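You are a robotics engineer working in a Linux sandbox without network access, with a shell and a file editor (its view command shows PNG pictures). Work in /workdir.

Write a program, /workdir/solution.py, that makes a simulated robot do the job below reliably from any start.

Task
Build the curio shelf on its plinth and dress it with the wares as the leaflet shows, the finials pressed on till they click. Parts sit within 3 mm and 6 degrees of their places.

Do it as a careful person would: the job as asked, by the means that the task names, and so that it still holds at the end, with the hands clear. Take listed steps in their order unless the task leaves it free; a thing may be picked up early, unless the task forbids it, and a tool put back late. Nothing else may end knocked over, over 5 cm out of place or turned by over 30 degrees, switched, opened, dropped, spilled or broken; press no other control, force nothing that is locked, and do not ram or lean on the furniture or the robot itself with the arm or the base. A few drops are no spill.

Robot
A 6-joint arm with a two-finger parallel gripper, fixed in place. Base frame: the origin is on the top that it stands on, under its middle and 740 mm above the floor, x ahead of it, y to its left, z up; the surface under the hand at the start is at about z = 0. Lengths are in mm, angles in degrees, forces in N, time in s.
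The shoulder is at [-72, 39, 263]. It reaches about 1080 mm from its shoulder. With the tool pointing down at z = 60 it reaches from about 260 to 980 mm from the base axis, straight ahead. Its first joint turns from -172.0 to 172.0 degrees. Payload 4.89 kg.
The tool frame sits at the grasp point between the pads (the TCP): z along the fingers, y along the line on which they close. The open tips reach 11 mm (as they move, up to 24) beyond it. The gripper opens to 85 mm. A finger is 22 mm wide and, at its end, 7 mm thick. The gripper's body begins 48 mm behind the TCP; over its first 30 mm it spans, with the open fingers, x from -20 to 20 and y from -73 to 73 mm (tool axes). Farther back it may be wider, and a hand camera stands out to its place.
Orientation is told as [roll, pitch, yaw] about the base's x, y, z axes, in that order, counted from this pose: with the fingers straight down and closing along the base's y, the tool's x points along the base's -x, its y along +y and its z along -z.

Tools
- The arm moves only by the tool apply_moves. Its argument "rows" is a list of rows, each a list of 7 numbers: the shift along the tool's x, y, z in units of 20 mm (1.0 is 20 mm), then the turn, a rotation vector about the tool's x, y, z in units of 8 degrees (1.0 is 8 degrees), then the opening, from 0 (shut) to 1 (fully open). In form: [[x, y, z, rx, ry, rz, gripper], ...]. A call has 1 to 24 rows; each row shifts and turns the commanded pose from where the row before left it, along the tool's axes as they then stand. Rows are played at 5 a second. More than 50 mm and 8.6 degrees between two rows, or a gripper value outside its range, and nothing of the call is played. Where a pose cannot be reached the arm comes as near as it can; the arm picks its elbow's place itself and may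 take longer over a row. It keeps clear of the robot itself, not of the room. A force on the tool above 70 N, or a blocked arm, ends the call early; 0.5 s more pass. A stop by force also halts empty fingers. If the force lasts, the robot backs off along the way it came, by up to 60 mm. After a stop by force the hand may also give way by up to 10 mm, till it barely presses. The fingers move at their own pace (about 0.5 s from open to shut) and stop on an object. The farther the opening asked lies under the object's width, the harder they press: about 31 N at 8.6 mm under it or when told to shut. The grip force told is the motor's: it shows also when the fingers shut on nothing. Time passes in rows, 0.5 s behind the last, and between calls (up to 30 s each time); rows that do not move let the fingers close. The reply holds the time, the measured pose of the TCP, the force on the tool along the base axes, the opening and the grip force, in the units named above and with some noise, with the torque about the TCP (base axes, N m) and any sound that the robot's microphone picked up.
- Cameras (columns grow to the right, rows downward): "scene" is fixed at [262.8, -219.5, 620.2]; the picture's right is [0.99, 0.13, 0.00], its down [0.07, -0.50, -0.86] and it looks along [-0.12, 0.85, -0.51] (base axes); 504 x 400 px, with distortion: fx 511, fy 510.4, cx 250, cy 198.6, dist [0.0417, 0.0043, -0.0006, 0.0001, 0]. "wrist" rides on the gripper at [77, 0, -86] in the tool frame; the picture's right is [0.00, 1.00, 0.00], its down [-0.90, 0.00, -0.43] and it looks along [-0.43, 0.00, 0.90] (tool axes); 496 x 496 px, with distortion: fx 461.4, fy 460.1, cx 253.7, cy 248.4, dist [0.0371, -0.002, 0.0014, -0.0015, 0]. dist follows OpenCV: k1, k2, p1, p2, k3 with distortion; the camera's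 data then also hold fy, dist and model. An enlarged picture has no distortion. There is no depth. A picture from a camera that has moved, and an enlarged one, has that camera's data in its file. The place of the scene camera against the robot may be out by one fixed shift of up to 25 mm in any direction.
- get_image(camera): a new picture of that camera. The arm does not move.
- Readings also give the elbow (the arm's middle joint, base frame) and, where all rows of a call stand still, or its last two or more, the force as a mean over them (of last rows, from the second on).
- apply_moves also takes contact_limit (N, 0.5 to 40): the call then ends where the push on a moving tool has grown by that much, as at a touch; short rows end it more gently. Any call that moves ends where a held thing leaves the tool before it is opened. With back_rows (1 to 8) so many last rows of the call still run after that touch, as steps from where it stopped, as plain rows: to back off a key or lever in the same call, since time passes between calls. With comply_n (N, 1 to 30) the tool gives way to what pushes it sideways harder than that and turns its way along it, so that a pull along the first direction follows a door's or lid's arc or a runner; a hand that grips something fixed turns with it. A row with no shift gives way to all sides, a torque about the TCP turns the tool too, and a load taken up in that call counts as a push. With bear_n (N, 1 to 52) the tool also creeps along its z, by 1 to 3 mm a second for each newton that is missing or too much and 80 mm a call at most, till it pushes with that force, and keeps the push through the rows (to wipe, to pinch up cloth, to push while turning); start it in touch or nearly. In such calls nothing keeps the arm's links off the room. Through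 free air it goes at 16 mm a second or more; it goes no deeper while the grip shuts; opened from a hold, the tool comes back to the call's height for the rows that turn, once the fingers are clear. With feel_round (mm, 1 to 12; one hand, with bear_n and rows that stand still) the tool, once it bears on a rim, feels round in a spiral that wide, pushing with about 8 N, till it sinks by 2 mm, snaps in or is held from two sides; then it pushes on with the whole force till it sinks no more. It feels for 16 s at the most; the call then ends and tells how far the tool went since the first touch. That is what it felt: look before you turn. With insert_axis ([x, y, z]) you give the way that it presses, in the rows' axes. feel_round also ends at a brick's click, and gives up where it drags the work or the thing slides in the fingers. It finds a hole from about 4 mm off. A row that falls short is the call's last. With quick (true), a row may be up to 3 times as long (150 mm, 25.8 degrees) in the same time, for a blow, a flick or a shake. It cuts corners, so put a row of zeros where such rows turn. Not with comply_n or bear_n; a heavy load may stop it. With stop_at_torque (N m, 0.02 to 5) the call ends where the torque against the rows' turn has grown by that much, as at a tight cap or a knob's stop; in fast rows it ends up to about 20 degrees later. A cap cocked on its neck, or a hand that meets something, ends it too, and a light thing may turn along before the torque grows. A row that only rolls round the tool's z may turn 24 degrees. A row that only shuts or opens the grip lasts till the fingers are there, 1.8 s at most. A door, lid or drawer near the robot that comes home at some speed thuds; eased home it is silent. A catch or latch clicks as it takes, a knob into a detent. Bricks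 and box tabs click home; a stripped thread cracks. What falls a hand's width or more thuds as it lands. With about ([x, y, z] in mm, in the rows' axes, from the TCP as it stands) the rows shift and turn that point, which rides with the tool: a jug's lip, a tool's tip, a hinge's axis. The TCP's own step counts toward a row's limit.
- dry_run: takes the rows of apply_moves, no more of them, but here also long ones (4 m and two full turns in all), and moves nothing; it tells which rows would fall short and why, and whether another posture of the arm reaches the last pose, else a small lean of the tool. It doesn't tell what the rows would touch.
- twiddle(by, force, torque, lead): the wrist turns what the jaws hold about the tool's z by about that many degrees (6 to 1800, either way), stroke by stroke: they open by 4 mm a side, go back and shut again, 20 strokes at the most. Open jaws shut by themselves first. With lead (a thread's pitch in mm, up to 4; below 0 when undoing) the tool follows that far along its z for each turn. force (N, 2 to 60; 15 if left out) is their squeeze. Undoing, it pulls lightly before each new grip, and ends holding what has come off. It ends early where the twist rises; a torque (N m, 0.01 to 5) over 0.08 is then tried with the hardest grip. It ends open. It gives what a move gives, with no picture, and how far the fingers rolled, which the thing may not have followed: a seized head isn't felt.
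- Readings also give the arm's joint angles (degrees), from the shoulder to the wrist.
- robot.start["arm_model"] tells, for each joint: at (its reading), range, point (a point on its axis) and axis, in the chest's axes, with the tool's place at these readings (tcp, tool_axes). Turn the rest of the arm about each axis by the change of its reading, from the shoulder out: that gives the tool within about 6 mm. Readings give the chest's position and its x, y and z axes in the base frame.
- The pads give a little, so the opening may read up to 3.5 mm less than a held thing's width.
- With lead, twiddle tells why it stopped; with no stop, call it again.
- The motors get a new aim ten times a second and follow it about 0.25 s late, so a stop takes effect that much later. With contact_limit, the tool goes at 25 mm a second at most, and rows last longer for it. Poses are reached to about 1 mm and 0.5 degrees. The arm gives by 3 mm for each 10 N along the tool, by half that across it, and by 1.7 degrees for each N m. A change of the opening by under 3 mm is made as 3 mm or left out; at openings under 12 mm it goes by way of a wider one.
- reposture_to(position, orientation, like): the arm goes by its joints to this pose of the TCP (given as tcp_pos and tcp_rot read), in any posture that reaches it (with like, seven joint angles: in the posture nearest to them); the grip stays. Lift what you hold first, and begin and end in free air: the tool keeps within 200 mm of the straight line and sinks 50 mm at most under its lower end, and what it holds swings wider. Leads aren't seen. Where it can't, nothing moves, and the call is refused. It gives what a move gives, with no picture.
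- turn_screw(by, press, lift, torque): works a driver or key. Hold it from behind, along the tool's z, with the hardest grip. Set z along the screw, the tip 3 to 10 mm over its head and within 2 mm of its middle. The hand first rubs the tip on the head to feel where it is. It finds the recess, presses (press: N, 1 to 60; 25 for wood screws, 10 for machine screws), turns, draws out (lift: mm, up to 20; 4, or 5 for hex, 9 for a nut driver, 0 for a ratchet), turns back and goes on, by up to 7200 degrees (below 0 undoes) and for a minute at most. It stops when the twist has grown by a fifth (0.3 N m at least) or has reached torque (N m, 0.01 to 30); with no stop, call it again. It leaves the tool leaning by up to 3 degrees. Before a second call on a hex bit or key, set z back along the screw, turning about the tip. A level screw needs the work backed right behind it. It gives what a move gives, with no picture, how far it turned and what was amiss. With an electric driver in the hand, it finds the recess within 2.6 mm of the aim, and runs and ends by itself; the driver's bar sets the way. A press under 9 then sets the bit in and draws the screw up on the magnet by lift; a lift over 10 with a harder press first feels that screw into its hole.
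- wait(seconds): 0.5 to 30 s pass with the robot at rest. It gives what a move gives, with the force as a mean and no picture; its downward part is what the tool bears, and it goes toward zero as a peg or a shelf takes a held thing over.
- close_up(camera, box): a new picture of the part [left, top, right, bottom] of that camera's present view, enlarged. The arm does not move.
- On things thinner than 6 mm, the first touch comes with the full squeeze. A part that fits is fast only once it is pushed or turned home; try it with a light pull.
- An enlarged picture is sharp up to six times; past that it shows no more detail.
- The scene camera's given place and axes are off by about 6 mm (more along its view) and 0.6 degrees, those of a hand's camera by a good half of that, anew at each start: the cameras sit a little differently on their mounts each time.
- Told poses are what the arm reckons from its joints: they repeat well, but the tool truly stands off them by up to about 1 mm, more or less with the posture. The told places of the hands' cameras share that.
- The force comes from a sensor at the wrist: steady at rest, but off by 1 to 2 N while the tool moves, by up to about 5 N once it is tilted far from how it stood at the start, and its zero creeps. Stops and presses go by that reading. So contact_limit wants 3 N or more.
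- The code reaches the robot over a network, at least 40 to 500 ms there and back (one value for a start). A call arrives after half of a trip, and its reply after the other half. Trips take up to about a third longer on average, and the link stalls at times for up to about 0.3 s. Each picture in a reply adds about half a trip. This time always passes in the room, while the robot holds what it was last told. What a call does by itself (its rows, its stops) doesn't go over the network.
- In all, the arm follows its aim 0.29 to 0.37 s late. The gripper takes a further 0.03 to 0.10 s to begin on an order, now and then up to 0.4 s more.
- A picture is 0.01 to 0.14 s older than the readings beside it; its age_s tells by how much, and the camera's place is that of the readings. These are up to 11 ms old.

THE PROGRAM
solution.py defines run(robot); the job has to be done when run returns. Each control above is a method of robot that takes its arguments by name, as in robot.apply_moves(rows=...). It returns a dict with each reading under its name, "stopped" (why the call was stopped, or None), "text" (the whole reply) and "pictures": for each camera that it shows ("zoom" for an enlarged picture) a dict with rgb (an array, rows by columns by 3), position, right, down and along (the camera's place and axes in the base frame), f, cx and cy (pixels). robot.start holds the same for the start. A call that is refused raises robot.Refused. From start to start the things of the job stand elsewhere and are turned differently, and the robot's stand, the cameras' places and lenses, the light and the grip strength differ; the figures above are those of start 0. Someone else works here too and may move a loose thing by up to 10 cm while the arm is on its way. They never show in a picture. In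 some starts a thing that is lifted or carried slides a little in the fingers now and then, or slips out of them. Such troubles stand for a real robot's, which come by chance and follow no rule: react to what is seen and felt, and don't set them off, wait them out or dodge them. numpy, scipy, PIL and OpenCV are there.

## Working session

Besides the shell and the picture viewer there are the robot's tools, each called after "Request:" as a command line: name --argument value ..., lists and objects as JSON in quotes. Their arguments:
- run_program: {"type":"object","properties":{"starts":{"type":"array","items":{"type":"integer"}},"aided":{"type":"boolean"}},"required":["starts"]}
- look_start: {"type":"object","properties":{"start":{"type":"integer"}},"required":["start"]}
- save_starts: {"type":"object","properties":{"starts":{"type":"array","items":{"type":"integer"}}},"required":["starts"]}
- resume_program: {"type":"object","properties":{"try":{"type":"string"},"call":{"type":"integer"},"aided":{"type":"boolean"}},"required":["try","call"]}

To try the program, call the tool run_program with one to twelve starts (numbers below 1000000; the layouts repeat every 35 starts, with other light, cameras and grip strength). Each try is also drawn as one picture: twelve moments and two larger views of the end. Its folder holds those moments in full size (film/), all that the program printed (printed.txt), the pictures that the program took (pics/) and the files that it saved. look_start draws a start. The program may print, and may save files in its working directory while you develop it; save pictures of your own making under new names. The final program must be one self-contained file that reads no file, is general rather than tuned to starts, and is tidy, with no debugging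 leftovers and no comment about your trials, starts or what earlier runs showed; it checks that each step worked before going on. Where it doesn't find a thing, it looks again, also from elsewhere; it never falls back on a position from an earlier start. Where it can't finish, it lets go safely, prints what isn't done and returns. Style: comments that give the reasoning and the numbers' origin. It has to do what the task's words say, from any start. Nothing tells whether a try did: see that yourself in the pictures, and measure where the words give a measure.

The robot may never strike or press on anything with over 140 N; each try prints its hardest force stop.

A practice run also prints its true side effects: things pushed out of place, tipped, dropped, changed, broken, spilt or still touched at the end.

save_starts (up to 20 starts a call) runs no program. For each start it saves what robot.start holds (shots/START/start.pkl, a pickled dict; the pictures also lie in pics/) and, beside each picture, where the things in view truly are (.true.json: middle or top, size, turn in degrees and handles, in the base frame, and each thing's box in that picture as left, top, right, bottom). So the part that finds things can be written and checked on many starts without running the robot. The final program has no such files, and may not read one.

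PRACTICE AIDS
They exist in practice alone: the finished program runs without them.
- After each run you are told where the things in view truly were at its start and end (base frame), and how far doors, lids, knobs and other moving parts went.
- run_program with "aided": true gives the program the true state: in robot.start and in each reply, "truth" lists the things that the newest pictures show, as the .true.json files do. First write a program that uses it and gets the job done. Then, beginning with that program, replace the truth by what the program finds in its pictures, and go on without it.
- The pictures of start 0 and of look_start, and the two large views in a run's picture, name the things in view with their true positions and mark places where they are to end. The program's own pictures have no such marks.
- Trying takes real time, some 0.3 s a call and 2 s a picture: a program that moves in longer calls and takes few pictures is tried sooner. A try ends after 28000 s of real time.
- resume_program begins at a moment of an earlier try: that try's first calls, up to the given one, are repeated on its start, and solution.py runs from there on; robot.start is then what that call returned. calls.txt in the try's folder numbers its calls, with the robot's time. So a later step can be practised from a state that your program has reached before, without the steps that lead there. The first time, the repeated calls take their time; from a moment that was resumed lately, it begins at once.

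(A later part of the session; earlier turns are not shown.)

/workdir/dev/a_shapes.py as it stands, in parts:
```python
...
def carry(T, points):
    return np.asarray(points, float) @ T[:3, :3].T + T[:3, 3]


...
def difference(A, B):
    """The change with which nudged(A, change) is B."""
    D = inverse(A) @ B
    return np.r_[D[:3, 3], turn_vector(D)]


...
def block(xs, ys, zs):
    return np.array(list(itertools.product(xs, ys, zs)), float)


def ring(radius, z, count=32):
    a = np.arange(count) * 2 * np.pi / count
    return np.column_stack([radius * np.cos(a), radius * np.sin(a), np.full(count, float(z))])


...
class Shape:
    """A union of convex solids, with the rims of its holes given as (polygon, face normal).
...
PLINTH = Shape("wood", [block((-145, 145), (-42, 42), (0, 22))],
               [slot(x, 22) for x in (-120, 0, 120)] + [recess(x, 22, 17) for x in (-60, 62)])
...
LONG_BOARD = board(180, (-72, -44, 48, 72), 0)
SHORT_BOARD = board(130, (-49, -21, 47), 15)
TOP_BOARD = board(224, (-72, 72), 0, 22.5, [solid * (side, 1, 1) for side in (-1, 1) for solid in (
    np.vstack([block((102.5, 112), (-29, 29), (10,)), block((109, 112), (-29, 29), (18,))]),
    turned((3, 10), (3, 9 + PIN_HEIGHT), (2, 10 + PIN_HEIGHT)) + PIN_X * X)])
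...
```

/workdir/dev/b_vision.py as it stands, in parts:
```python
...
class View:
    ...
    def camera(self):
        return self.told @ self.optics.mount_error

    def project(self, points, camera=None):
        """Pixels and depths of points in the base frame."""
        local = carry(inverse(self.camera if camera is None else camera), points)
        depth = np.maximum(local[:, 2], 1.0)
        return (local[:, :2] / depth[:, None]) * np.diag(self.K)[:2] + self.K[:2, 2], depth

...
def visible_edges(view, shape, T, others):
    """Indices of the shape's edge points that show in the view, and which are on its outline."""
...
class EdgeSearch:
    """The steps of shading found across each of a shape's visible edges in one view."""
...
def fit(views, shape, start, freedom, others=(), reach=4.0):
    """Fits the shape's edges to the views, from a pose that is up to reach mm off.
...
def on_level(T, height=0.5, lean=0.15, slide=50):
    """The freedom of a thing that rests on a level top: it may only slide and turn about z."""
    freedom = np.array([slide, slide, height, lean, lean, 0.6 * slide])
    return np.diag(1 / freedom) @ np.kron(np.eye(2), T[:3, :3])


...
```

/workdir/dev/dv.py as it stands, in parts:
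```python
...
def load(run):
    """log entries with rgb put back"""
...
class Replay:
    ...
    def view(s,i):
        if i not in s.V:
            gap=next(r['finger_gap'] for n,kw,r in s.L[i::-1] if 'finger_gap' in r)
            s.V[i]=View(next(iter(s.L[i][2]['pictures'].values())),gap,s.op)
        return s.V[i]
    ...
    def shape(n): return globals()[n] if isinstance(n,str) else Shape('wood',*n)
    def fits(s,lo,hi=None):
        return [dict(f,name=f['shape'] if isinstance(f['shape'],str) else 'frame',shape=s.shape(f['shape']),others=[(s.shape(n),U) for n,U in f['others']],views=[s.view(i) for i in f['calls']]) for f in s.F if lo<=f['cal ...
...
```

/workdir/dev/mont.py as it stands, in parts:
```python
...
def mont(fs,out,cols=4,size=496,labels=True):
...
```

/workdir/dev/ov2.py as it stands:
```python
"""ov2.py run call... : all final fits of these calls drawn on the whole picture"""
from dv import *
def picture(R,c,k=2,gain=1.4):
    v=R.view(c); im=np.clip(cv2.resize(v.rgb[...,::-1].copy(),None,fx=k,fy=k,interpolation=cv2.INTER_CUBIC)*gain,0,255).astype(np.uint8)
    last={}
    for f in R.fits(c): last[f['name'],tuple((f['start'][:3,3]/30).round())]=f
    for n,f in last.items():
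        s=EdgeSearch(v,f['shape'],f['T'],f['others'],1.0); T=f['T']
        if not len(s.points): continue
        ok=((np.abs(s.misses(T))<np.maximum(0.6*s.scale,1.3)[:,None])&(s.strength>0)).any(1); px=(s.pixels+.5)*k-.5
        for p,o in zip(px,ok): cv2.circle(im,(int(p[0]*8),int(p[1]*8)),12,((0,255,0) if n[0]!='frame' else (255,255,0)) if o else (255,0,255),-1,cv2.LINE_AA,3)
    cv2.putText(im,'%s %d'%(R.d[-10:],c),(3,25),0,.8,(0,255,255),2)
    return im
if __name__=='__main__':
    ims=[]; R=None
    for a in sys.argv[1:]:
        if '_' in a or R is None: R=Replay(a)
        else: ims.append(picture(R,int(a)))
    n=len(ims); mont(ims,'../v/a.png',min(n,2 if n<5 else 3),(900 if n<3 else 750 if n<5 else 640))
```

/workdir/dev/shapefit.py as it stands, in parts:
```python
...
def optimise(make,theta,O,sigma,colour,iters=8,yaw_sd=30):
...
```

View /workdir/v/a.png

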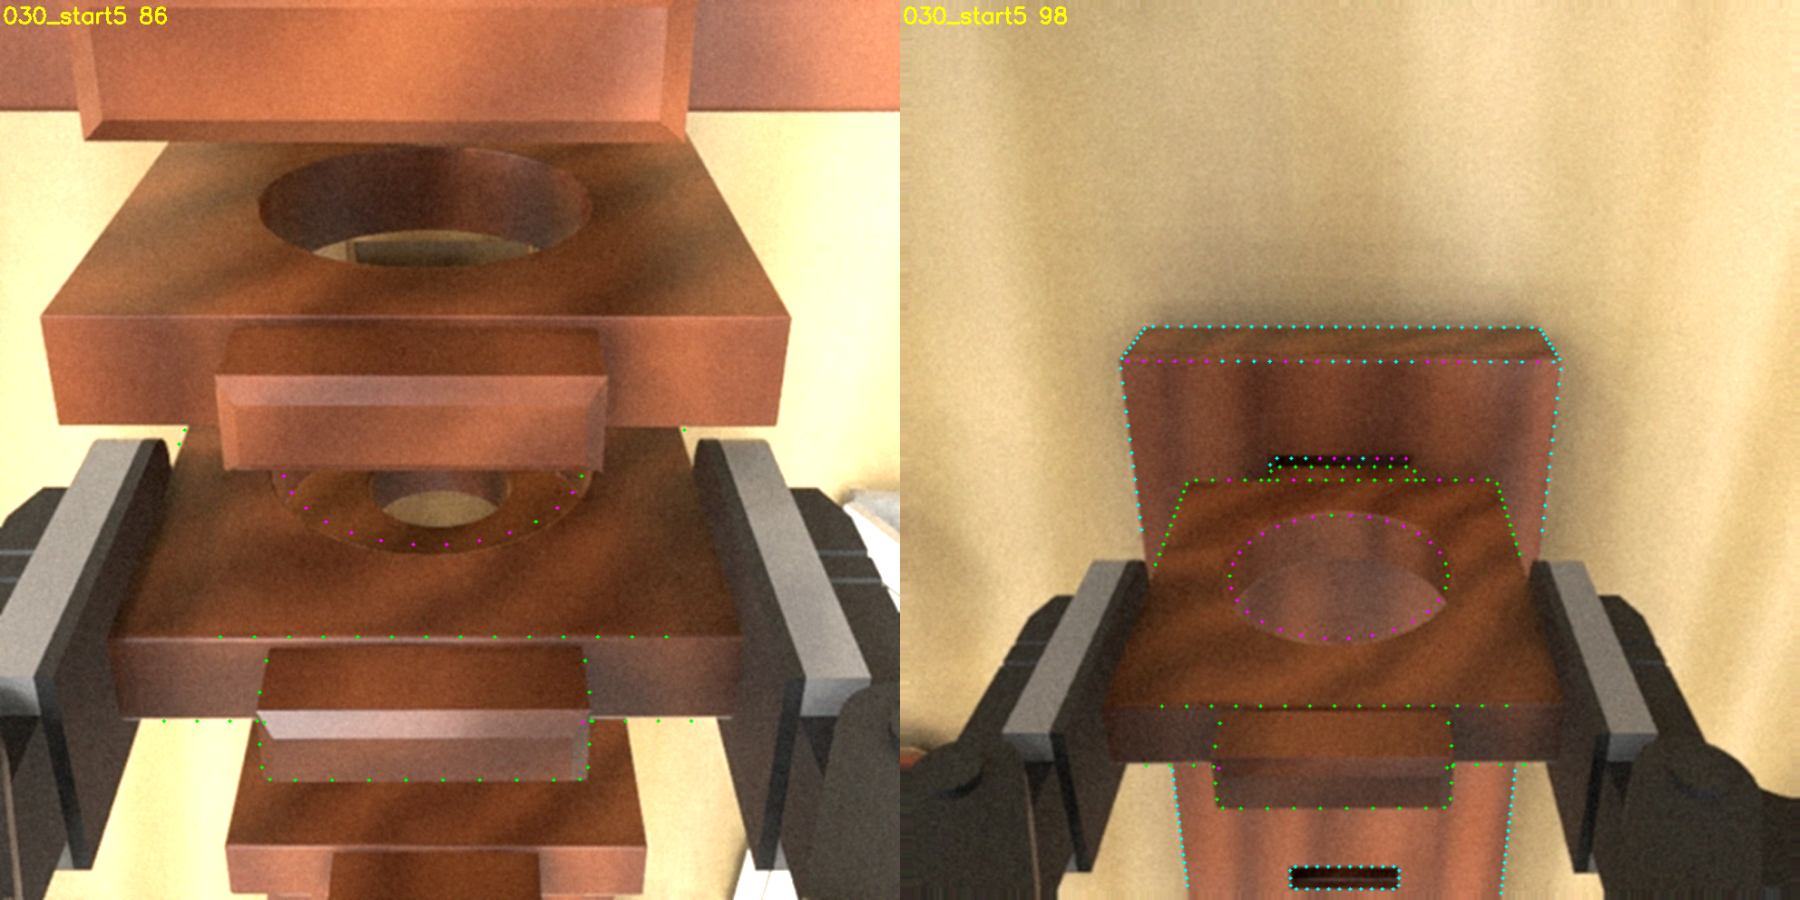

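```bash
cd /workdir/dev; cat > t27.py <<'E'
from dv import *
from shapefit import optimise
RS=[Replay('030_start%d'%s) for s in range(6)]
O=[]
for R in RS:
    S=pickle.load(open(R.d+'/snaps.pkl','rb'))[0]; P=S['parts'][17]['pose']
    c=int([l for l in open(R.d+'/trace.txt') if 'mount' in l][0].split(']')[0][1:])
    cs=[i for i in range(1,c+1) if R.L[i][2]['pictures']][-4:]
    O+=[[R.view(i),P] for i in cs]
def make(t):
    def sl(x): return np.array([(x+dx*t[6],y*t[7],t[2]) for dx,y in ((-1,-1),(1,-1),(1,1),(-1,1))]),Z
    return [block((-t[0],t[0]),(-t[1],t[1]),(0,t[2]))],[sl(x) for x in t[3:6]]+[(ring(t[10],t[2])+x*X,Z) for x in t[8:10]]
print(optimise(make,[145,42,22,-120,0,120,4.4,14.4,-60,62,17],O,1,'wood',6).round(2))
E
python3 t27.py
```

```text
0 0.922 [0.98 0.96 0.86 0.96 0.98 0.86 0.97 0.89 0.94 0.82 0.93 0.86 0.91 0.96 0.94 0.96 0.95 0.81 0.98 0.88 0.97 0.96 0.89 0.92]
5 0.949 [0.98 0.99 0.86 1.   0.98 0.91 0.98 0.94 0.95 0.9  0.94 0.91 0.91 0.98 0.96 0.97 0.97 0.94 0.98 0.9  0.97 0.99 0.92 0.94]
[ 146.94   42.48   20.24 -121.84   -0.07  121.7     4.41   14.51  -60.92   62.77   17.56]
```

```bash
cd /workdir/dev; python3 - <<'E'
from ov2 import *
ims=[]
for run in ('030_start5','030_start0'):
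  R=Replay(run)
  S=pickle.load(open(R.d+'/snaps.pkl','rb'))[0]; T=S['parts'][17]['pose']
  c=int([l for l in open(R.d+'/trace.txt') if 'mount' in l][0].split(']')[0][1:])
  for c in [i for i in range(1,c+1) if R.L[i][2]['pictures']][-4:]:
    v=R.view(c)
    k=6; im=np.clip(cv2.resize(v.rgb[...,::-1].copy(),None,fx=k,fy=k,interpolation=cv2.INTER_CUBIC)*1.5,0,255).astype(np.uint8)
    idx,o=visible_edges(v,PLINTH,T,())
    for p in (v.project(carry(T,PLINTH.point[idx]))[0]+.5)*k-.5: cv2.circle(im,(int(p[0]*8),int(p[1]*8)),14,(0,255,0),-1,cv2.LINE_AA,3)
    e=carry(inverse(T),v.camera[:3,3]); q=(np.sign(e[0])*135,20,15) if abs(e[0])>abs(e[1]) else (20,np.sign(e[1])*30,15)
    m=(v.project(carry(T,[q]))[0][0]*k).astype(int); h=300
    im=cv2.copyMakeBorder(im,h,h,h,h,0); im=im[max(m[1],0):m[1]+2*h,max(m[0],0):m[0]+2*h]
    if im.size: ims.append(im)
mont(ims,'../v/a.png',4,450)
E
```

```text
(no output)
```

View /workdir/v/a.png

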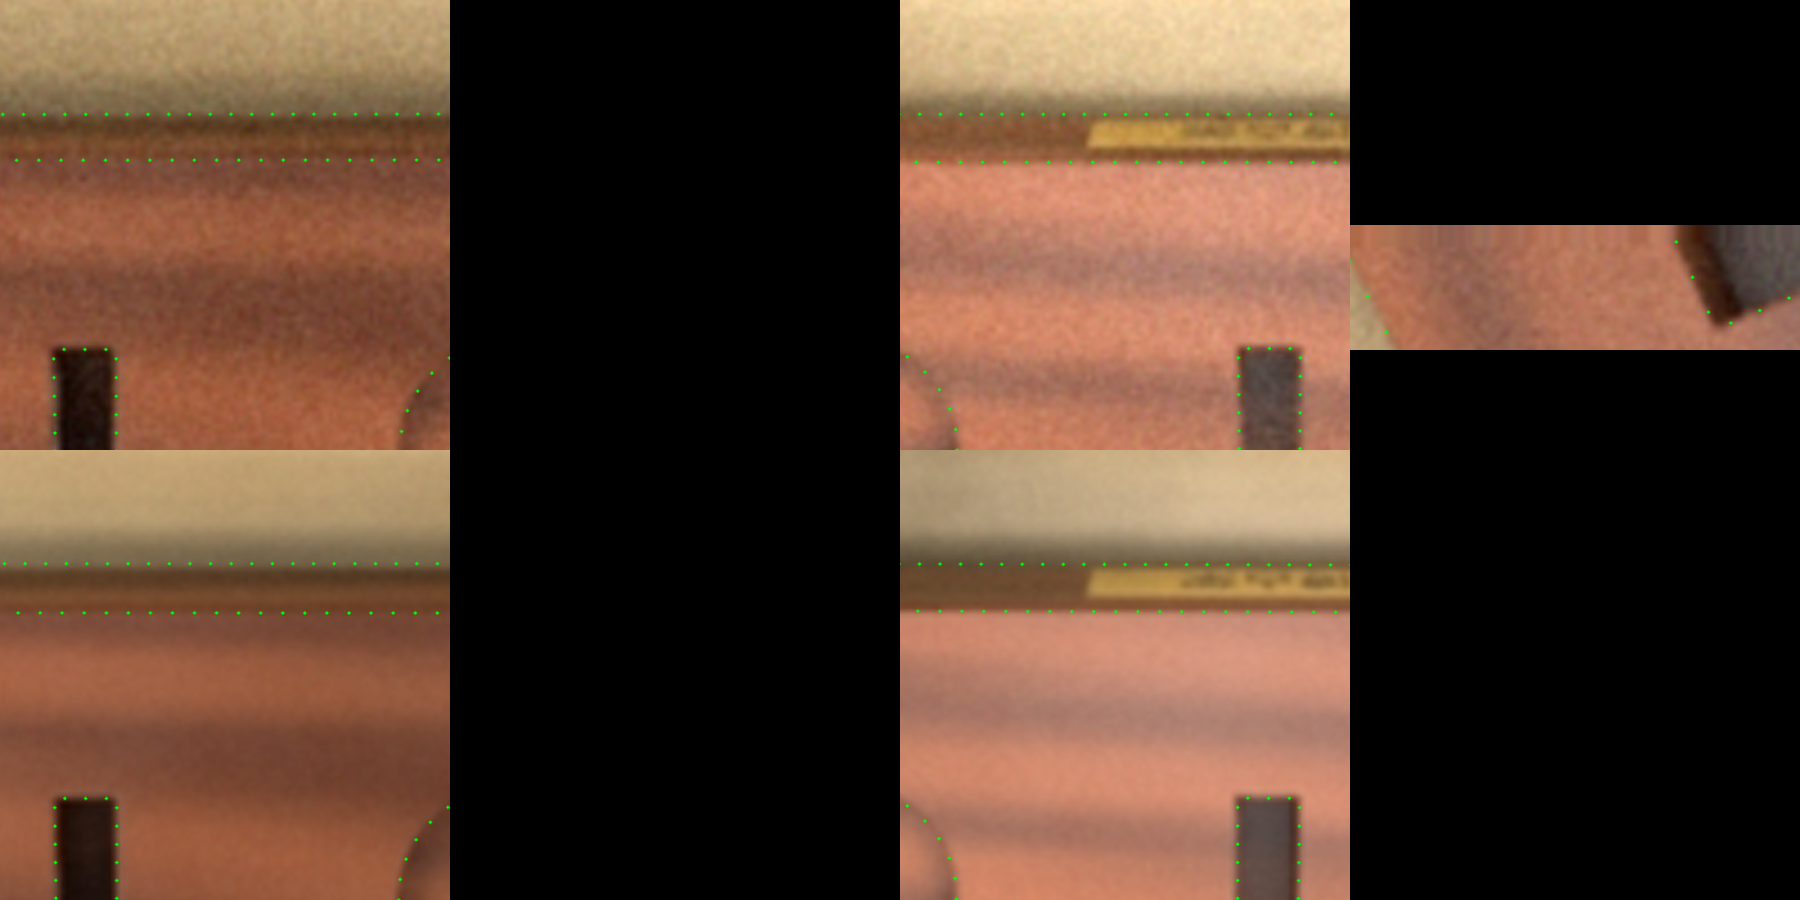

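```bash
cd /workdir/dev; cat > t28.py <<'E'
from dv import *
from shapefit import optimise
import glob
RS=[Replay('030_start%d'%s) for s in range(6)]
O=[]
for R in RS:
    S=pickle.load(open(R.d+'/snaps.pkl','rb'))[0]; P=S['parts'][17]['pose']
    c=int([l for l in open(R.d+'/trace.txt') if 'mount' in l][0].split(']')[0][1:])
    cs=[i for i in range(1,c+1) if R.L[i][2]['pictures']][-4:]
    O+=[[R.view(i),P] for i in cs]
def make(t):
    def sl(x): return np.array([(x+dx*t[6],y*t[7],22) for dx,y in ((-1,-1),(1,-1),(1,1),(-1,1))]),Z
    return [block((-t[0],t[0]),(-t[1],t[1]),(t[2],22))],[sl(x) for x in t[3:6]]+[(ring(t[10],22)+x*X,Z) for x in t[8:10]]
print(optimise(make,[145,42,1,-120,0,120,4.4,14.4,-60,62,17],O,[1,1,2,.01,1,.01,1,1,1,1,1],'wood',6).round(2),np.mean([T[2,3] for v,T in O]))
for name,h,w,r in (('MEDIUM',60,[30],17),('TALLEST',110,[30.7,79.3],16),('TALL',90,[25,65],14)):
    O=[]
    for R in RS:
        best={}
        for f in R.fits(0,9999):
            if f['name']==name and len(f['views'])==1:
                v=f['views'][0]; s=EdgeSearch(v,f['shape'],f['T'],f['others'],1); s2=EdgeSearch(v,f['shape'],f['T'],(),1)
                if len(s.points)>0.95*len(s2.points)>60 and f['T'][2,2]>.999: best[f['call']]=[v,f['T']]
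        O+=list(best.values())[:5]
    def make(t):
        def tenon(sh,way): return np.vstack([block((-t[2],t[2]),(-t[3],t[3]),(sh,sh+t[4]*way)),block((-t[2]+1.5,t[2]-1.5),(-t[3]+1.5,t[3]-1.5),(sh+t[5]*way,))])
        return [block((-t[0],t[0]),(-t[1],t[1]),(0,h)),tenon(0,-1),tenon(h,1)],[(ring(t[6],0)[:,[2,0,1]]+(t[0]*s,0,z),s*X) for z in t[7:] for s in(-1,1)]
    print(name,len(O),optimise(make,[5,29,4,14,7.5,9,r]+w,O,[.3,.01,.3,.3,.3,.3,2]+[2]*len(w),'wood',6).round(2))
E
python3 t28.py 2>&1 | cut -c1-200
```

```text
0 0.934 [0.98 0.96 0.89 0.96 0.98 0.9  0.97 0.88 0.94 0.89 0.93 0.86 0.91 0.96 0.96 0.96 0.95 0.93 0.98 0.89 0.97 0.96 0.9  0.92]
5 0.949 [0.98 0.99 0.88 0.99 0.98 0.93 0.98 0.94 0.95 0.89 0.94 0.91 0.91 0.98 0.96 0.98 0.98 0.93 0.97 0.9  0.97 0.99 0.93 0.94]
[ 144.85   41.82    1.28 -120.      0.01  120.      4.34   14.26  -60.01   61.95   17.25] 0.4051975501231288
0 0.754 [0.8  0.77 0.79 0.79 0.79 0.8  0.8  0.82 0.78 0.8  0.76 0.72 0.73 0.74 0.71 0.7  0.74 0.75 0.74 0.7  0.8  0.74 0.79 0.74 0.76 0.63 0.75 0.72 0.74 0.73]
5 0.952 [0.98 0.94 0.98 0.97 0.96 0.98 0.98 0.98 0.97 0.97 0.97 0.97 0.93 0.95 0.94 0.92 0.94 0.94 0.97 0.95 0.96 0.89 0.93 0.96 0.94 0.96 0.93 0.9  0.95 0.96]
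MEDIUM 30 [ 4.7  29.    4.06 14.16  7.53  9.08 18.57 29.47]
0 0.838 [0.93 0.94 0.85 0.91 0.86 0.48 0.49 0.47 0.48 0.97 0.94 0.9  0.85 0.88 0.86 0.98 0.9  0.96 0.87 0.89 0.93 0.93 0.88 0.88 0.94]
5 0.84 [0.93 0.94 0.87 0.89 0.87 0.48 0.47 0.47 0.45 0.98 0.92 0.9  0.94 0.9  0.84 0.93 0.91 0.94 0.9  0.9  0.92 0.93 0.93 0.9  0.91]
TALLEST 25 [ 4.85 29.    4.22 14.17  7.38  9.13 16.32 30.46 78.97]
0 0.638 [0.66 0.58 0.6  0.69 0.64 0.63 0.71 0.66 0.68 0.57 0.61 0.68 0.62 0.59]
5 0.778 [0.8  0.74 0.76 0.84 0.8  0.74 0.85 0.8  0.79 0.7  0.72 0.84 0.75 0.77]
TALL 14 [ 4.93 29.    4.28 14.08  7.45  8.84 15.68 24.03 64.03]
```

```bash
cd /workdir/dev; grep -h "==\|held\|down\|placed\|TROU" ../runs/030_start2/trace.txt | tail -n 42 | cut -c1-120 | head -24; grep -h -A12 "== tallest" ../runs/030_start1/trace.txt | cut -c1-120; grep -h -A12 "== tall up" ../runs/030_start0/trace.txt | cut -c1-120
```

```text
[164]  held [ 0.1   0.42  0.    0.16 -0.03 -0.  ] 0.60 0.92718303 149.65
[166]  held [ 0.08  0.    0.11 -0.04 -0.08 -0.  ] 0.61 0.92895144 114.35
[168]  held [ 0.09 -0.04  0.09 -0.08 -0.04 -0.  ] 0.63 0.9293522 114.34
[170]  held [ 0.2  -0.05  0.13 -0.09 -0.11 -0.  ] 0.68 0.91945976 115.05
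[172]  down -0.72 [ 0.01 -0.18  0.72 -0.17  0.24 -0.01] [-0.1 -0.3 -1.5]
[175]  placed [ 1.28  0.68  0.37 -0.05 -0.34 -0.  ] 0.79 0.9473524 187.80
[178] == long board home [ 353.79 -832.3     1.69] [ 176.82 -643.61   83.85] [-0. 90.  9.] [ -0.  90. 101.]
[187]  held [-0.6  -0.08  0.1  -0.06  0.09  0.08] 0.87 0.9479484 490.92
[190]  held [ 0.15 -0.05  0.01 -0.04 -0.09 -0.04] 0.87 0.9437559 489.09
[192]  held [0.02 0.06 0.   0.04 0.06 0.08] 0.88 0.9908002 488.78
[194]  held [ 0.02  0.01  0.01 -0.05  0.04  0.01] 0.87 0.9903028 488.75
[195]  down 0.36 [ 0.09  0.28 -0.36 -0.02 -0.05 -0.23] [0.  0.1 1. ]
[198]  placed [-0.05  0.47  0.18  0.09 -0.2   0.29] 0.87 1.0 765.17
[198] == tall upright home [ 362.03 -240.58   20.92] [ 220.29 -653.86   93.94] [-0. 90. 38.] [ -0.  90. -75.]
[207]  held [-0.67  0.26 -0.06  0.08  0.18  0.14] 0.70 0.95374304 400.16
[210]  held [-0.08 -0.09 -0.17 -0.05  0.08  0.07] 0.64 0.87410474 398.18
[212]  held [ 0.01  0.   -0.04  0.04  0.02  0.06] 0.64 0.8716617 398.30
[213]  down 0.04 [-0.09 -0.75 -0.03 -0.   -0.21 -0.02] [0.8 0.1 0. ]
[216]  placed [-3.39  0.13 -0.36 -0.13 -0.51 -0.06] 0.78 1.0 418.04
[216] TROUBLE the tall upright doesn't sit well
[217] == tall upright home [ 218.92 -654.24   93.83] [ 215.64 -653.36   94.19] [ -0.  90. -75.] [ -0.  90. -76.]
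[226]  held [-0.65 -0.53 -0.28 -0.1   0.36  0.14] 0.72 0.92234766 401.57
[229]  held [-0.22  0.11  0.05  0.11  0.21 -0.05] 0.66 0.9109276 399.22
[231]  held [-0.01  0.01  0.09  0.03  0.05 -0.05] 0.57 0.9245852 399.09
[134] == tallest upright home [ 427.85 -241.77   21.63] [ -55.37 -599.36   21.29] [ -7. 100.  57.] [ -3. 102.  77.]
[137]  refit tallest upright [-1.89  0.85 -0.88 -0.19 -0.41 -0.16] 0.66 0.94505703 471.01
[140]  refit tallest upright [ 0.3  -0.06 -1.26 -0.04 -0.18 -0.41] 0.66 0.95127094 458.33
[140]  at grip [ 0.46  0.06 -1.48  0.06  0.29 -0.51]
[142]  gap 58.10 58 [ 0.2 -0.1  0.9]
[144]  held [ 3.48 -0.4   1.   -0.14 -1.12  0.04] 0.41 0.96788484 465.82
[145] dry run fails
[149]  held [-5.64 -0.37 -5.3  -0.14  1.41 -0.02] 0.49 0.85066754 474.00
[149]  shelf [-0.47 -0.47 -0.2   0.    0.   -0.02] 0.91 1.0 271.67
[149]  miss [-5.43  0.85 11.91 -0.05  1.2  -0.08]
[151]  held [-3.78 -0.33  0.2  -0.02  1.84  0.02] 0.43 0.8647165 478.25
[151]  shelf [ 0.   -0.06 -0.05  0.    0.    0.03] 0.91 1.0 255.35
[151]  miss [-3.11  1.67  8.77  0.26  1.59 -0.17]
[204] == tall upright home [-46.5  481.08  15.66] [178.69 526.78  90.38] [-0. 90. 31.] [ 0. 90. 16.]
[208]  refit tall upright [-0.38  0.2   0.7   0.05  0.06 -0.06] 0.72 0.9952688 419.64
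[211]  refit tall upright [-0.17 -0.29  0.23  0.01  0.07  0.05] 0.71 0.8422855 448.66
[211]  at grip [-0.23  0.83  0.54  0.17 -0.43  0.13]
[212]  gap 58.10 58 [-0.3 -0.4  0.7]
[214]  held [-0.34  0.85 -0.28  0.09  0.25  0.09] 0.66 0.9438596 409.66
[217]  held [-0.07 -0.03 -0.14 -0.03  0.07 -0.17] 0.58 1.0 409.53
[217]  shelf [ 0.01  0.15  0.11  0.   -0.    0.02] 0.76 1.0 774.66
[217]  bearer [ 0.01 -0.33  0.03  0.   -0.    0.03] 0.89 1.0 333.54
[217]  miss [-0.07  0.81 11.54  0.01  0.39 -0.07]
[219]  held [-0.07 -0.01 -0.06 -0.01  0.08  0.03] 0.60 1.0 409.70
[219]  shelf [-0.09 -0.22  0.05  0.01  0.    0.05] 0.87 0.9993423 764.30
[219]  bearer [ 0.03  0.3  -0.05  0.   -0.01 -0.13] 0.90 1.0 319.05
```

```bash
cd /workdir/dev; python3 ov2.py 030_start2 212 216 231 030_start1 144 151 030_start0 219
```

```text
(no output)
```

View /workdir/v/a.png

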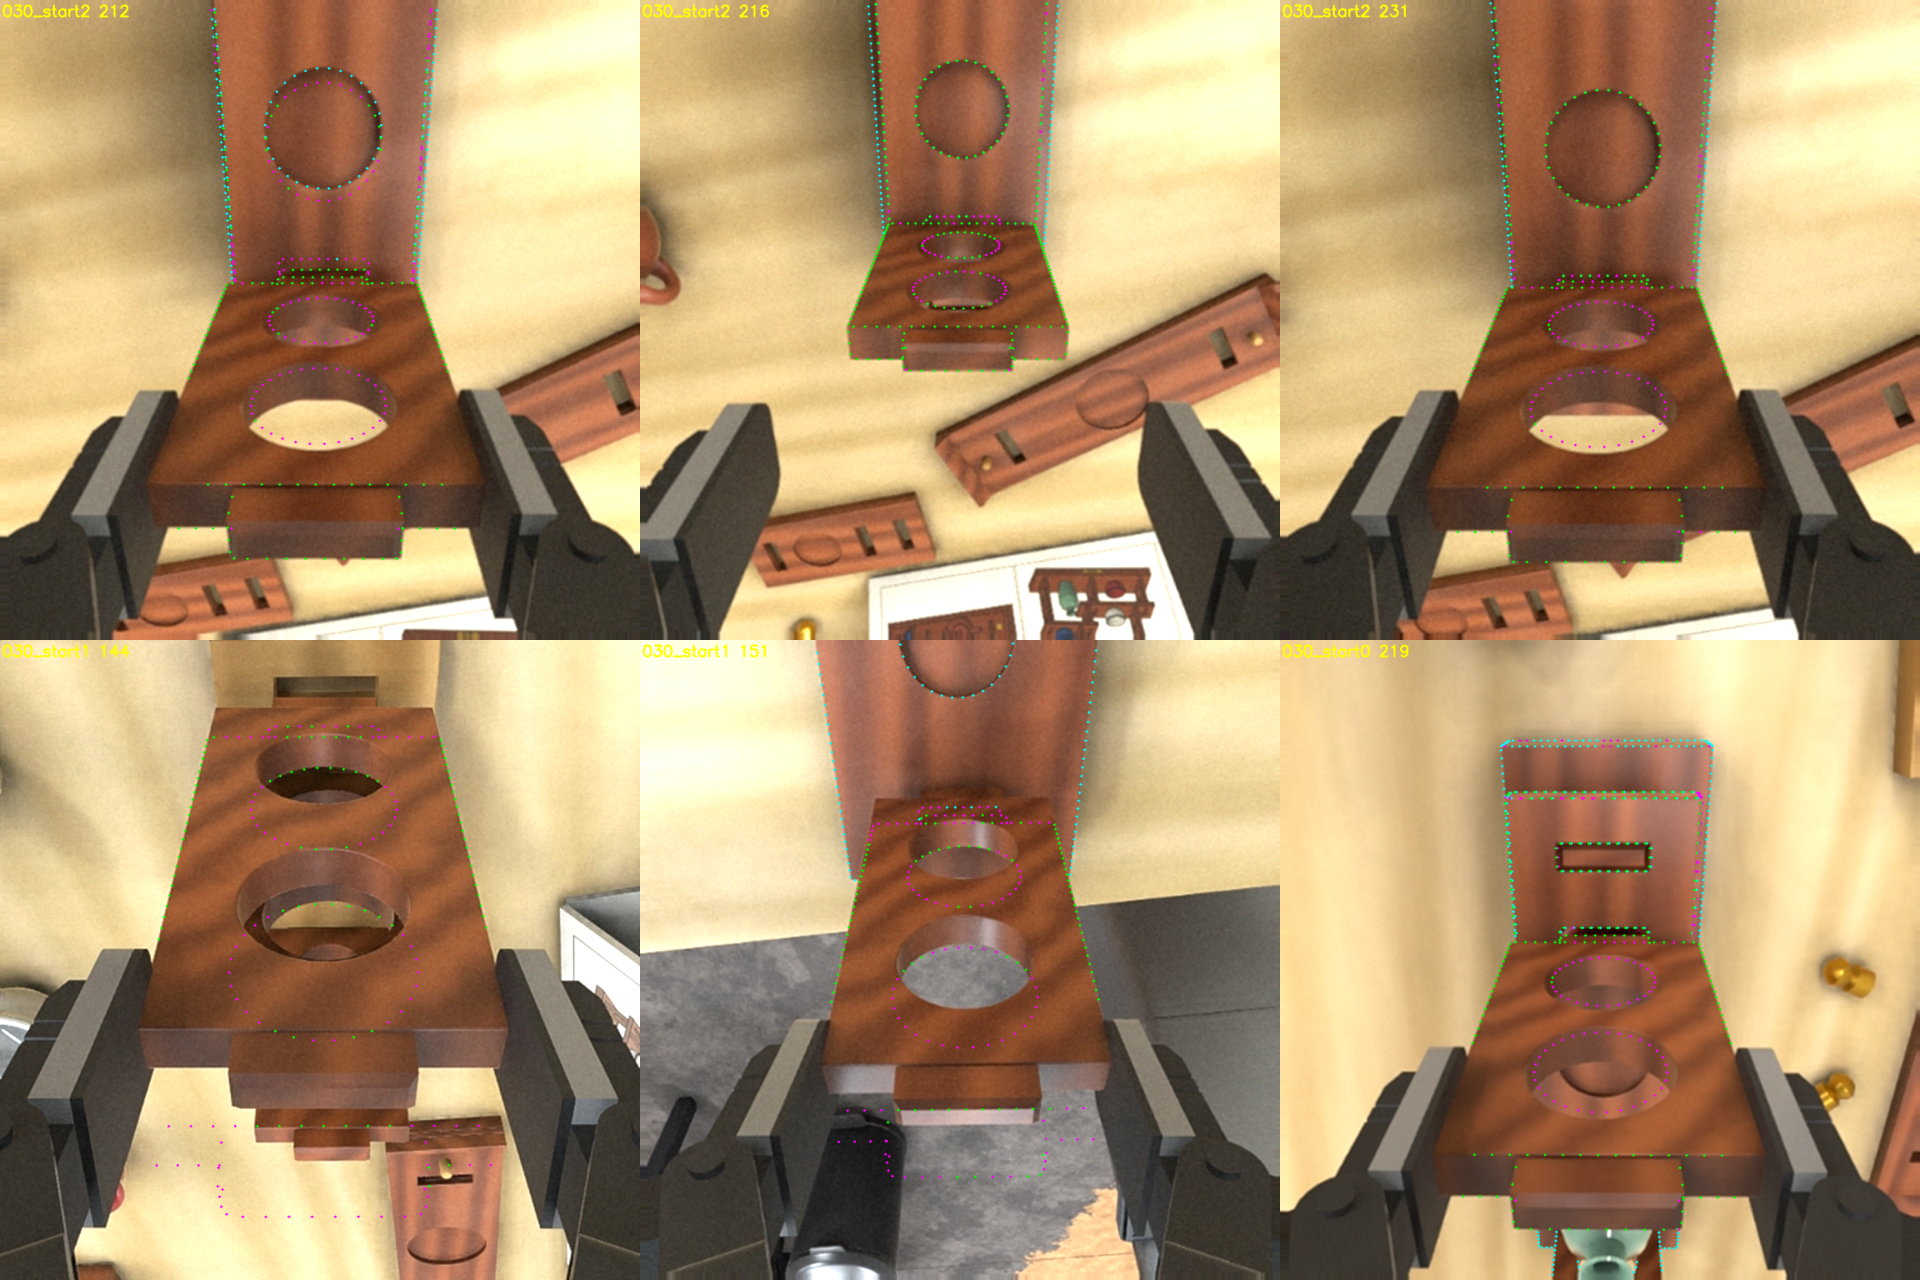

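```bash
cd /workdir/dev; cat > slides.py <<'E'
"""slides.py runprefix : true centre of the thing nearest the TCP, in the tool frame, while the fingers hold it"""
import pickle,glob,sys,numpy as np
from scipy.spatial.transform import Rotation as Ro
np.set_printoptions(precision=0,suppress=True,linewidth=200)
for d in sorted(glob.glob('/workdir/runs/'+sys.argv[1]+'*')):
    L=pickle.load(open(d+'/log.pkl','rb')); st=None; prev=None; n_hold=0; out=[]
    for i,(n,kw,r) in enumerate(L):
        if 'tcp_pos' in r: st=r
        if r.get('stopped') and 'changed by' not in r['stopped']: out.append('[%d] STOP %s gap %s heard %s'%(i,r['stopped'][:150],r['finger_gap'],r.get('heard')))
        elif r.get('heard') and 'snap' not in r['heard']: out.append('[%d] heard %s'%(i,r['heard']))
        if n not in('get_image','close_up') or not r.get('truth'): continue
        R=Ro.from_euler('xyz',st['tcp_rot'],degrees=True).as_matrix()@np.diag([-1.,1,-1])
        th=min(r['truth'],key=lambda t:np.linalg.norm((R.T@(np.array(t['centre'])-st['tcp_pos'])-(0,0,25))*(1,3,1)))
        c=R.T@(np.array(th['centre'])-st['tcp_pos']); held=st['grasp_force']>8
        if held and prev and prev[0]==th['name'] and np.linalg.norm(c-prev[1])>2.5: out.append('[%d] %s slid %s tilt %s->%s F %.0f z %.0f'%(i,th['name'],c-prev[1],prev[2],th['tilt'],st['grasp_force'],st['tcp_pos'][2]))
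        prev=(th['name'],c,th['tilt']) if np.linalg.norm(c)<80 else None
    print(d[-12:],'force',max(r.get('grasp_force',0) for n,kw,r in L)); [print('   ',o) for o in out]
E
python3 slides.py 030
```

```text
s/030_start0 force 31.4
    [127] tallest upright slid [ 1. -1.  8.] tilt 0->0 F 31 z 149
s/030_start1 force 41.6
    [144] tallest upright slid [ 3. -0. 12.] tilt 0->0 F 42 z 153
    [149] tallest upright slid [ 6. -0.  3.] tilt 0->2 F 41 z 154
    [151] tallest upright slid [ 2. -1. -4.] tilt 2->4 F 40 z 150
s/030_start2 force 44.4
    [103] medium upright slid [ 0. -0.  3.] tilt 0->1 F 44 z 103
    [249] tall upright slid [ 1. -1.  7.] tilt 0->0 F 44 z 197
s/030_start3 force 31.3
s/030_start4 force 30.3
    [159] STOP stopped in row 7: the held thing left the tool; the commanded pose is now the measured one gap 34.7 heard None
s/030_start5 force 34.1
```

```bash
cd /workdir/dev; grep -A14 "== vase" ../runs/030_start4/trace.txt | cut -c1-170 | head -24; grep -A22 "== red cup" ../runs/030_start1/trace.txt | cut -c1-150; grep -A32 "== long board" ../runs/030_start2/trace.txt | cut -c1-120 | grep -v refit;  tail -n 14 ../runs/030_start0/trace.txt | cut -c1-120
```

```text
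[151] == vase home [ 211.05 -293.65   -0.38] [ 223.2  -513.86   19.35] [-0. 90. 11.] [  0.  90. -56.]
[154]  refit vase [ 1.12 -0.33  0.15  0.03  0.03  0.02] 0.81 0.97025675 195.58
[157]  refit vase [-0.08 -0.08  0.11 -0.02  0.04  0.02] 0.66 0.9194473 197.15
[157]  at grip [-0.23  0.25  0.14 -0.26  0.01  0.04]
[158]  gap 47.60 47 [0.  1.5 3.7]
[159] stop stopped in row 7: the held thing left the tool; the commanded pose is now the measured one [ 212.8  -294.08   86.5 ] [0.2 0.5 0.7] 34.70
[159] DROP t: 315.6
tcp_pos: [213.2, -294.9, 87.1]
tcp_rot: [-0.3, 0.3, -97.3]
ft_force: [0.2, 0.5, 0.7]
moment: [-0.05, -0.05, -0.02]
finger_gap: 34.7
grasp_force: 0.5
joint angles: [-86.2, 5.6, 0.0, 149.6, 155.0, 90.2, 11.1]
elbow: [70.1, -41.1, 686.0]
--
[166] == vase home [ 217.67 -293.07    0.12] [ 223.2  -513.86   19.35] [ -0.  90. -26.] [  0.  90. -56.]
[169]  refit vase [ 0.06 -0.12  0.14  0.02 -0.    0.01] 0.92 0.9760962 193.42
[172]  refit vase [ 0.23 -0.1  -0.23 -0.06  0.   -0.01] 0.70 0.94312 204.72
[172]  at grip [-0.03  0.02 -1.01  0.08  0.04 -0.28]
[173]  gap 47.30 47 [-0.3 -0.5  0. ]
[175]  held [ 0.17 -0.14 -0.07 -0.22 -0.12 -0.01] 0.75 0.9457459 160.37
[178]  held [-0.16  0.35  0.16  0.1   0.09  0.  ] 0.82 0.9562512 159.62
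[178]  shelf [-0.25 -0.32 -0.12 -0.    0.    0.13] 0.92 1.0 469.63
[163] == red cup home [ 248.79 -463.48    0.51] [ 123.98 -618.65   18.15] [ 0. 90. -7.] [-0. 90. 70.]
[166]  refit red cup [ 0.82 -0.66 -0.41  0.06  0.05 -0.02] 0.96 0.9548763 309.89
[169]  refit red cup [0. 0. 0. 0. 0. 0.] 0.00 0.0 307.02
[169] TROUBLE the red cup isn't between the fingers
[173]  refit red cup [0. 0. 0. 0. 0. 0.] 0.00 0.0 318.25
[178] == long board home [ 353.79 -832.3     1.69] [ 176.82 -643.61   83.85] [-0. 90.  9.] [ -0.  90. 101.]
[184]  at grip [-0.69 -0.2   0.49  0.07  0.1  -0.03]
[185]  gap 58.00 58 [ 0.4  0.2 -1.5]
[187]  held [-0.6  -0.08  0.1  -0.06  0.09  0.08] 0.87 0.9479484 490.92
[190]  held [ 0.15 -0.05  0.01 -0.04 -0.09 -0.04] 0.87 0.9437559 489.09
[190]  shelf [-0.58  0.08  0.05 -0.   -0.    0.03] 0.76 0.9804732 186.01
[192]  held [0.02 0.06 0.   0.04 0.06 0.08] 0.88 0.9908002 488.78
[192]  shelf [-0.  0.  0. -0.  0.  0.] 0.00 0.00 0.00
[192]  miss [-0.93 -0.   10.85  0.04  0.21 -0.29]
[194]  held [ 0.02  0.01  0.01 -0.05  0.04  0.01] 0.87 0.9903028 488.75
[194]  shelf [-0.  0.  0. -0.  0.  0.] 0.00 0.00 0.00
[194]  miss [-0.76  0.23 -0.34  0.16 -0.21 -0.29]
[195]  down 0.36 [ 0.09  0.28 -0.36 -0.02 -0.05 -0.23] [0.  0.1 1. ]
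[198]  shelf [ 0.4   0.08  0.1  -0.   -0.    0.07] 0.95 1.0 138.02
[198]  placed [-0.05  0.47  0.18  0.09 -0.2   0.29] 0.87 1.0 765.17
[198] == tall upright home [ 362.03 -240.58   20.92] [ 220.29 -653.86   93.94] [-0. 90. 38.] [ -0.  90. -75.]
[204]  at grip [-0.6   0.16  0.26  0.04 -0.26  0.13]
[205]  gap 58.00 58 [ 0.3  0.  -1. ]
[207]  held [-0.67  0.26 -0.06  0.08  0.18  0.14] 0.70 0.95374304 400.16
[210]  held [-0.08 -0.09 -0.17 -0.05  0.08  0.07] 0.64 0.87410474 398.18
[210]  shelf [ 0.68  0.65  0.09 -0.01  0.    0.  ] 0.80 1.0 559.39
[210]  bearer [ 0.17 -0.44 -0.    0.    0.   -0.08] 0.64 1.0 320.15
[210]  miss [ 0.77 -0.91 11.62 -0.17  0.2  -0.17]
[212]  held [ 0.01  0.   -0.04  0.04  0.02  0.06] 0.64 0.8716617 398.30
[212]  shelf [ 0.19 -0.27 -0.07  0.   -0.   -0.02] 0.73 0.9919148 540.41
[212]  bearer [-0.06 -0.07 -0.05 -0.    0.   -0.09] 0.57 1.0 307.61
[212]  miss [ 0.44 -0.48 -0.16  0.07 -0.25 -0.02]
[213]  down 0.04 [-0.09 -0.75 -0.03 -0.   -0.21 -0.02] [0.8 0.1 0. ]
[216]  shelf [ 3.62  0.58  0.22 -0.01  0.    0.13] 0.93 1.0 537.31
[223]  placed [ 0.26  0.15 -0.26  0.1   0.09 -0.  ] 0.63 1.0 422.00
[226]  refit white cup [-0.09  0.61  0.04  0.01  0.01 -0.  ] 0.89 1.0 317.94
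[226] == white cup home [-120.38  568.64    0.02] [208.6  559.28  88.46] [ 0. 90. -3.] [ 0. 90. 15.]
[229]  refit white cup [-0.63 -0.52 -0.05 -0.07 -0.01  0.  ] 0.92 1.0 308.65
[232]  refit white cup [ 0.23 -0.14 -0.36  0.04  0.02  0.01] 0.81 0.9776827 307.52
[232]  at grip [-0.71 -0.53 -0.51  0.02  0.17  0.26]
[233]  gap 47.70 48 [-0.2  0.1  0.2]
[235]  held [ 0.29  0.56 -0.48  0.4   0.04  0.01] 0.85 0.99125713 244.26
[239]  held [ 0.01  0.12  0.05  0.08 -0.   -0.  ] 1.00 1.0 69.64
[239]  shelf [-0.35 -0.86 -0.06  0.01  0.02  0.  ] 0.79 0.98620427 672.39
[239]  bearer [-0.03  0.68  0.05  0.   -0.01 -0.03] 0.99 0.9246971 312.94
[239]  miss [ 0.08 -0.48 13.41  0.28  0.34 -0.  ]
[241]  held [-0.  0. -0.  0.  0.  0.] 0.00 0.00 0.00
[241] TROUBLE the white cup doesn't show in the fingers as it should
```

```bash
cd /workdir/dev; python3 ov2.py 030_start0 235 239 241 030_start2 198 210 030_start1 169
```

```text
(no output)
```

View /workdir/v/a.png

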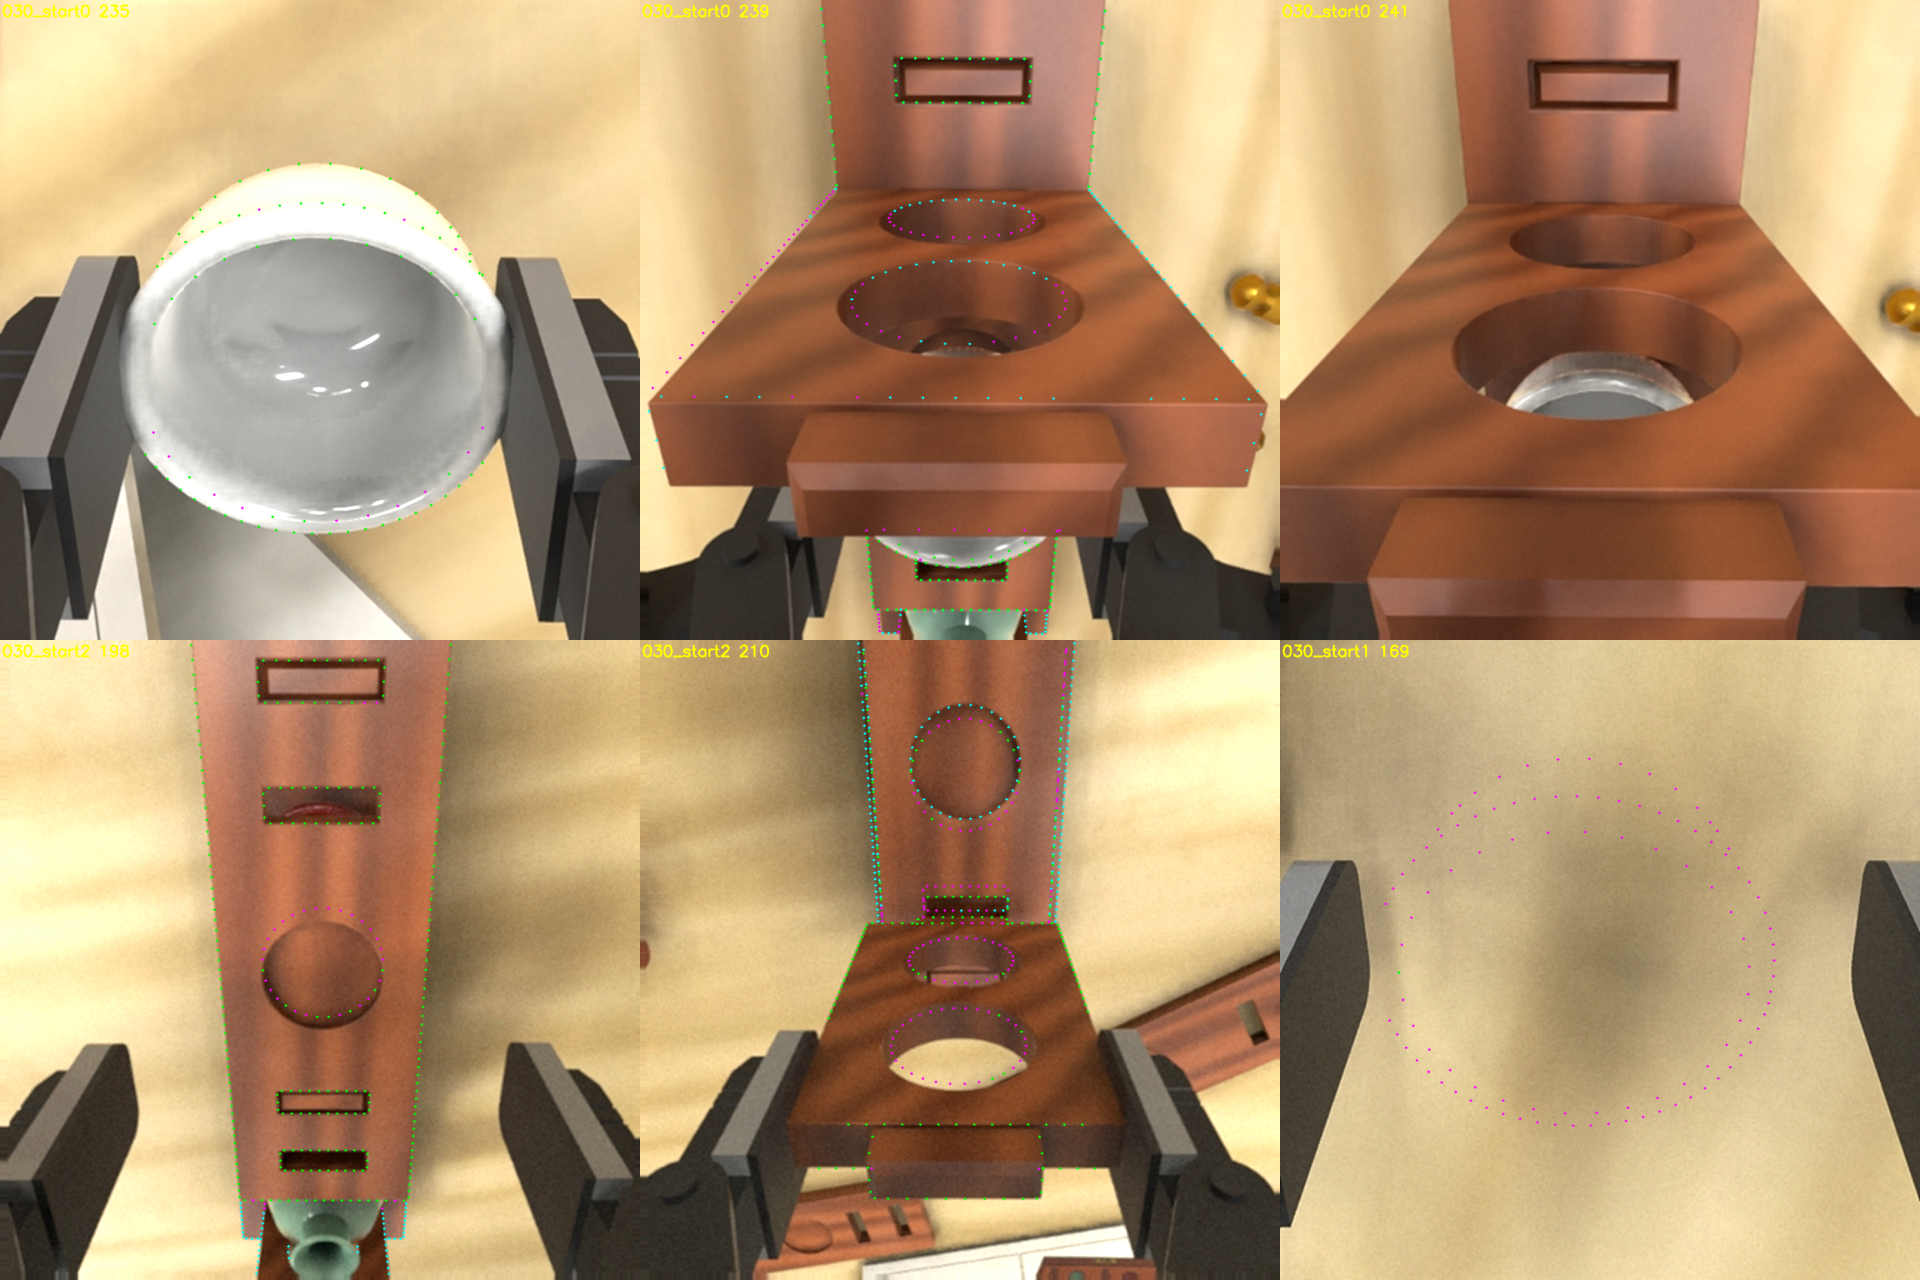

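```bash
cd /workdir/dev; cat > t29.py <<'E'
from dv import *
import glob
def feats(views,shape,T):
    """x offset of each rim, with the pose fitted to the outline and slots only"""
    bare=Shape('wood',shape.solids,[r for r in shape.rims if len(r[0])==4])
    f=fit(views,bare,T,on_level(T,1),(),2); out=[]
    for rim,n in shape.rims:
        if n[2]<0: continue
        one=Shape('wood',[block((-.1,.1),(-.1,.1),(-50,-49))],[(rim,n)])
        g=fit(views,one,f.pose,(8,3,.01,.01,.01,.01),(),9)
        d=difference(f.pose,g.pose); out.append('%s%.1f/%.1f(%.1f)'%('R' if len(rim)>4 else '',rim[:,0].mean()+d[0],d[1],g.support))
    return ' '.join(out)
for d in sorted(glob.glob('/workdir/runs/'+sys.argv[1]+'*')):
    R=Replay(os.path.basename(d)); S=pickle.load(open(R.d+'/snaps.pkl','rb'))[0]
    tr=open(R.d+'/trace.txt').read().split('\n'); num=lambda key:int([l for l in tr if key in l][0].split(']')[0][1:])
    c=num('mount'); print(d[-8:],'plinth',feats([R.view(i) for i in [i for i in range(1,c+1) if R.L[i][2]['pictures']][-4:]],PLINTH,S['parts'][17]['pose']))
    for k,n,sh in ((5,'long',LONG_BOARD),(9,'short',SHORT_BOARD),(12,'top',TOP_BOARD)):
        print('        ',n,feats([R.view(num('find '+n+' board'))],sh,S['parts'][k]['pose']))
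E
python3 t29.py 030
```

```text
Traceback (most recent call last):
  File "/workdir/dev/t29.py", line 16, in <module>
    c=num('mount'); print(d[-8:],'plinth',feats([R.view(i) for i in [i for i in range(1,c+1) if R.L[i][2]['pictures']][-4:]],PLINTH,S['parts'][17]['pose']))
                                          ~~~~~^^^^^^^^^^^^^^^^^^^^^^^^^^^^^^^^^^^^^^^^^^^^^^^^^^^^^^^^^^^^^^^^^^^^^^^^^^^^^^^^^^^^^^^^^^^^^^^^^^^^^^^^^^^^
  File "/workdir/dev/t29.py", line 10, in feats
    g=fit(views,one,f.pose,(8,3,.01,.01,.01,.01),(),9)
  File "b_vision.py", line 326, in fit
    return Fit(T, support, colour_fill(views, shape, T, others), seen)
                           ~~~~~~~~~~~^^^^^^^^^^^^^^^^^^^^^^^^^
  File "b_vision.py", line 289, in colour_fill
    seen = view.sample(view.usable, pixels)
  File "b_vision.py", line 81, in sample
    p = np.asarray(pixels, np.float32).reshape(len(pixels), -1, 2)
ValueError: cannot reshape array of size 0 into shape (0,newaxis,2)
```

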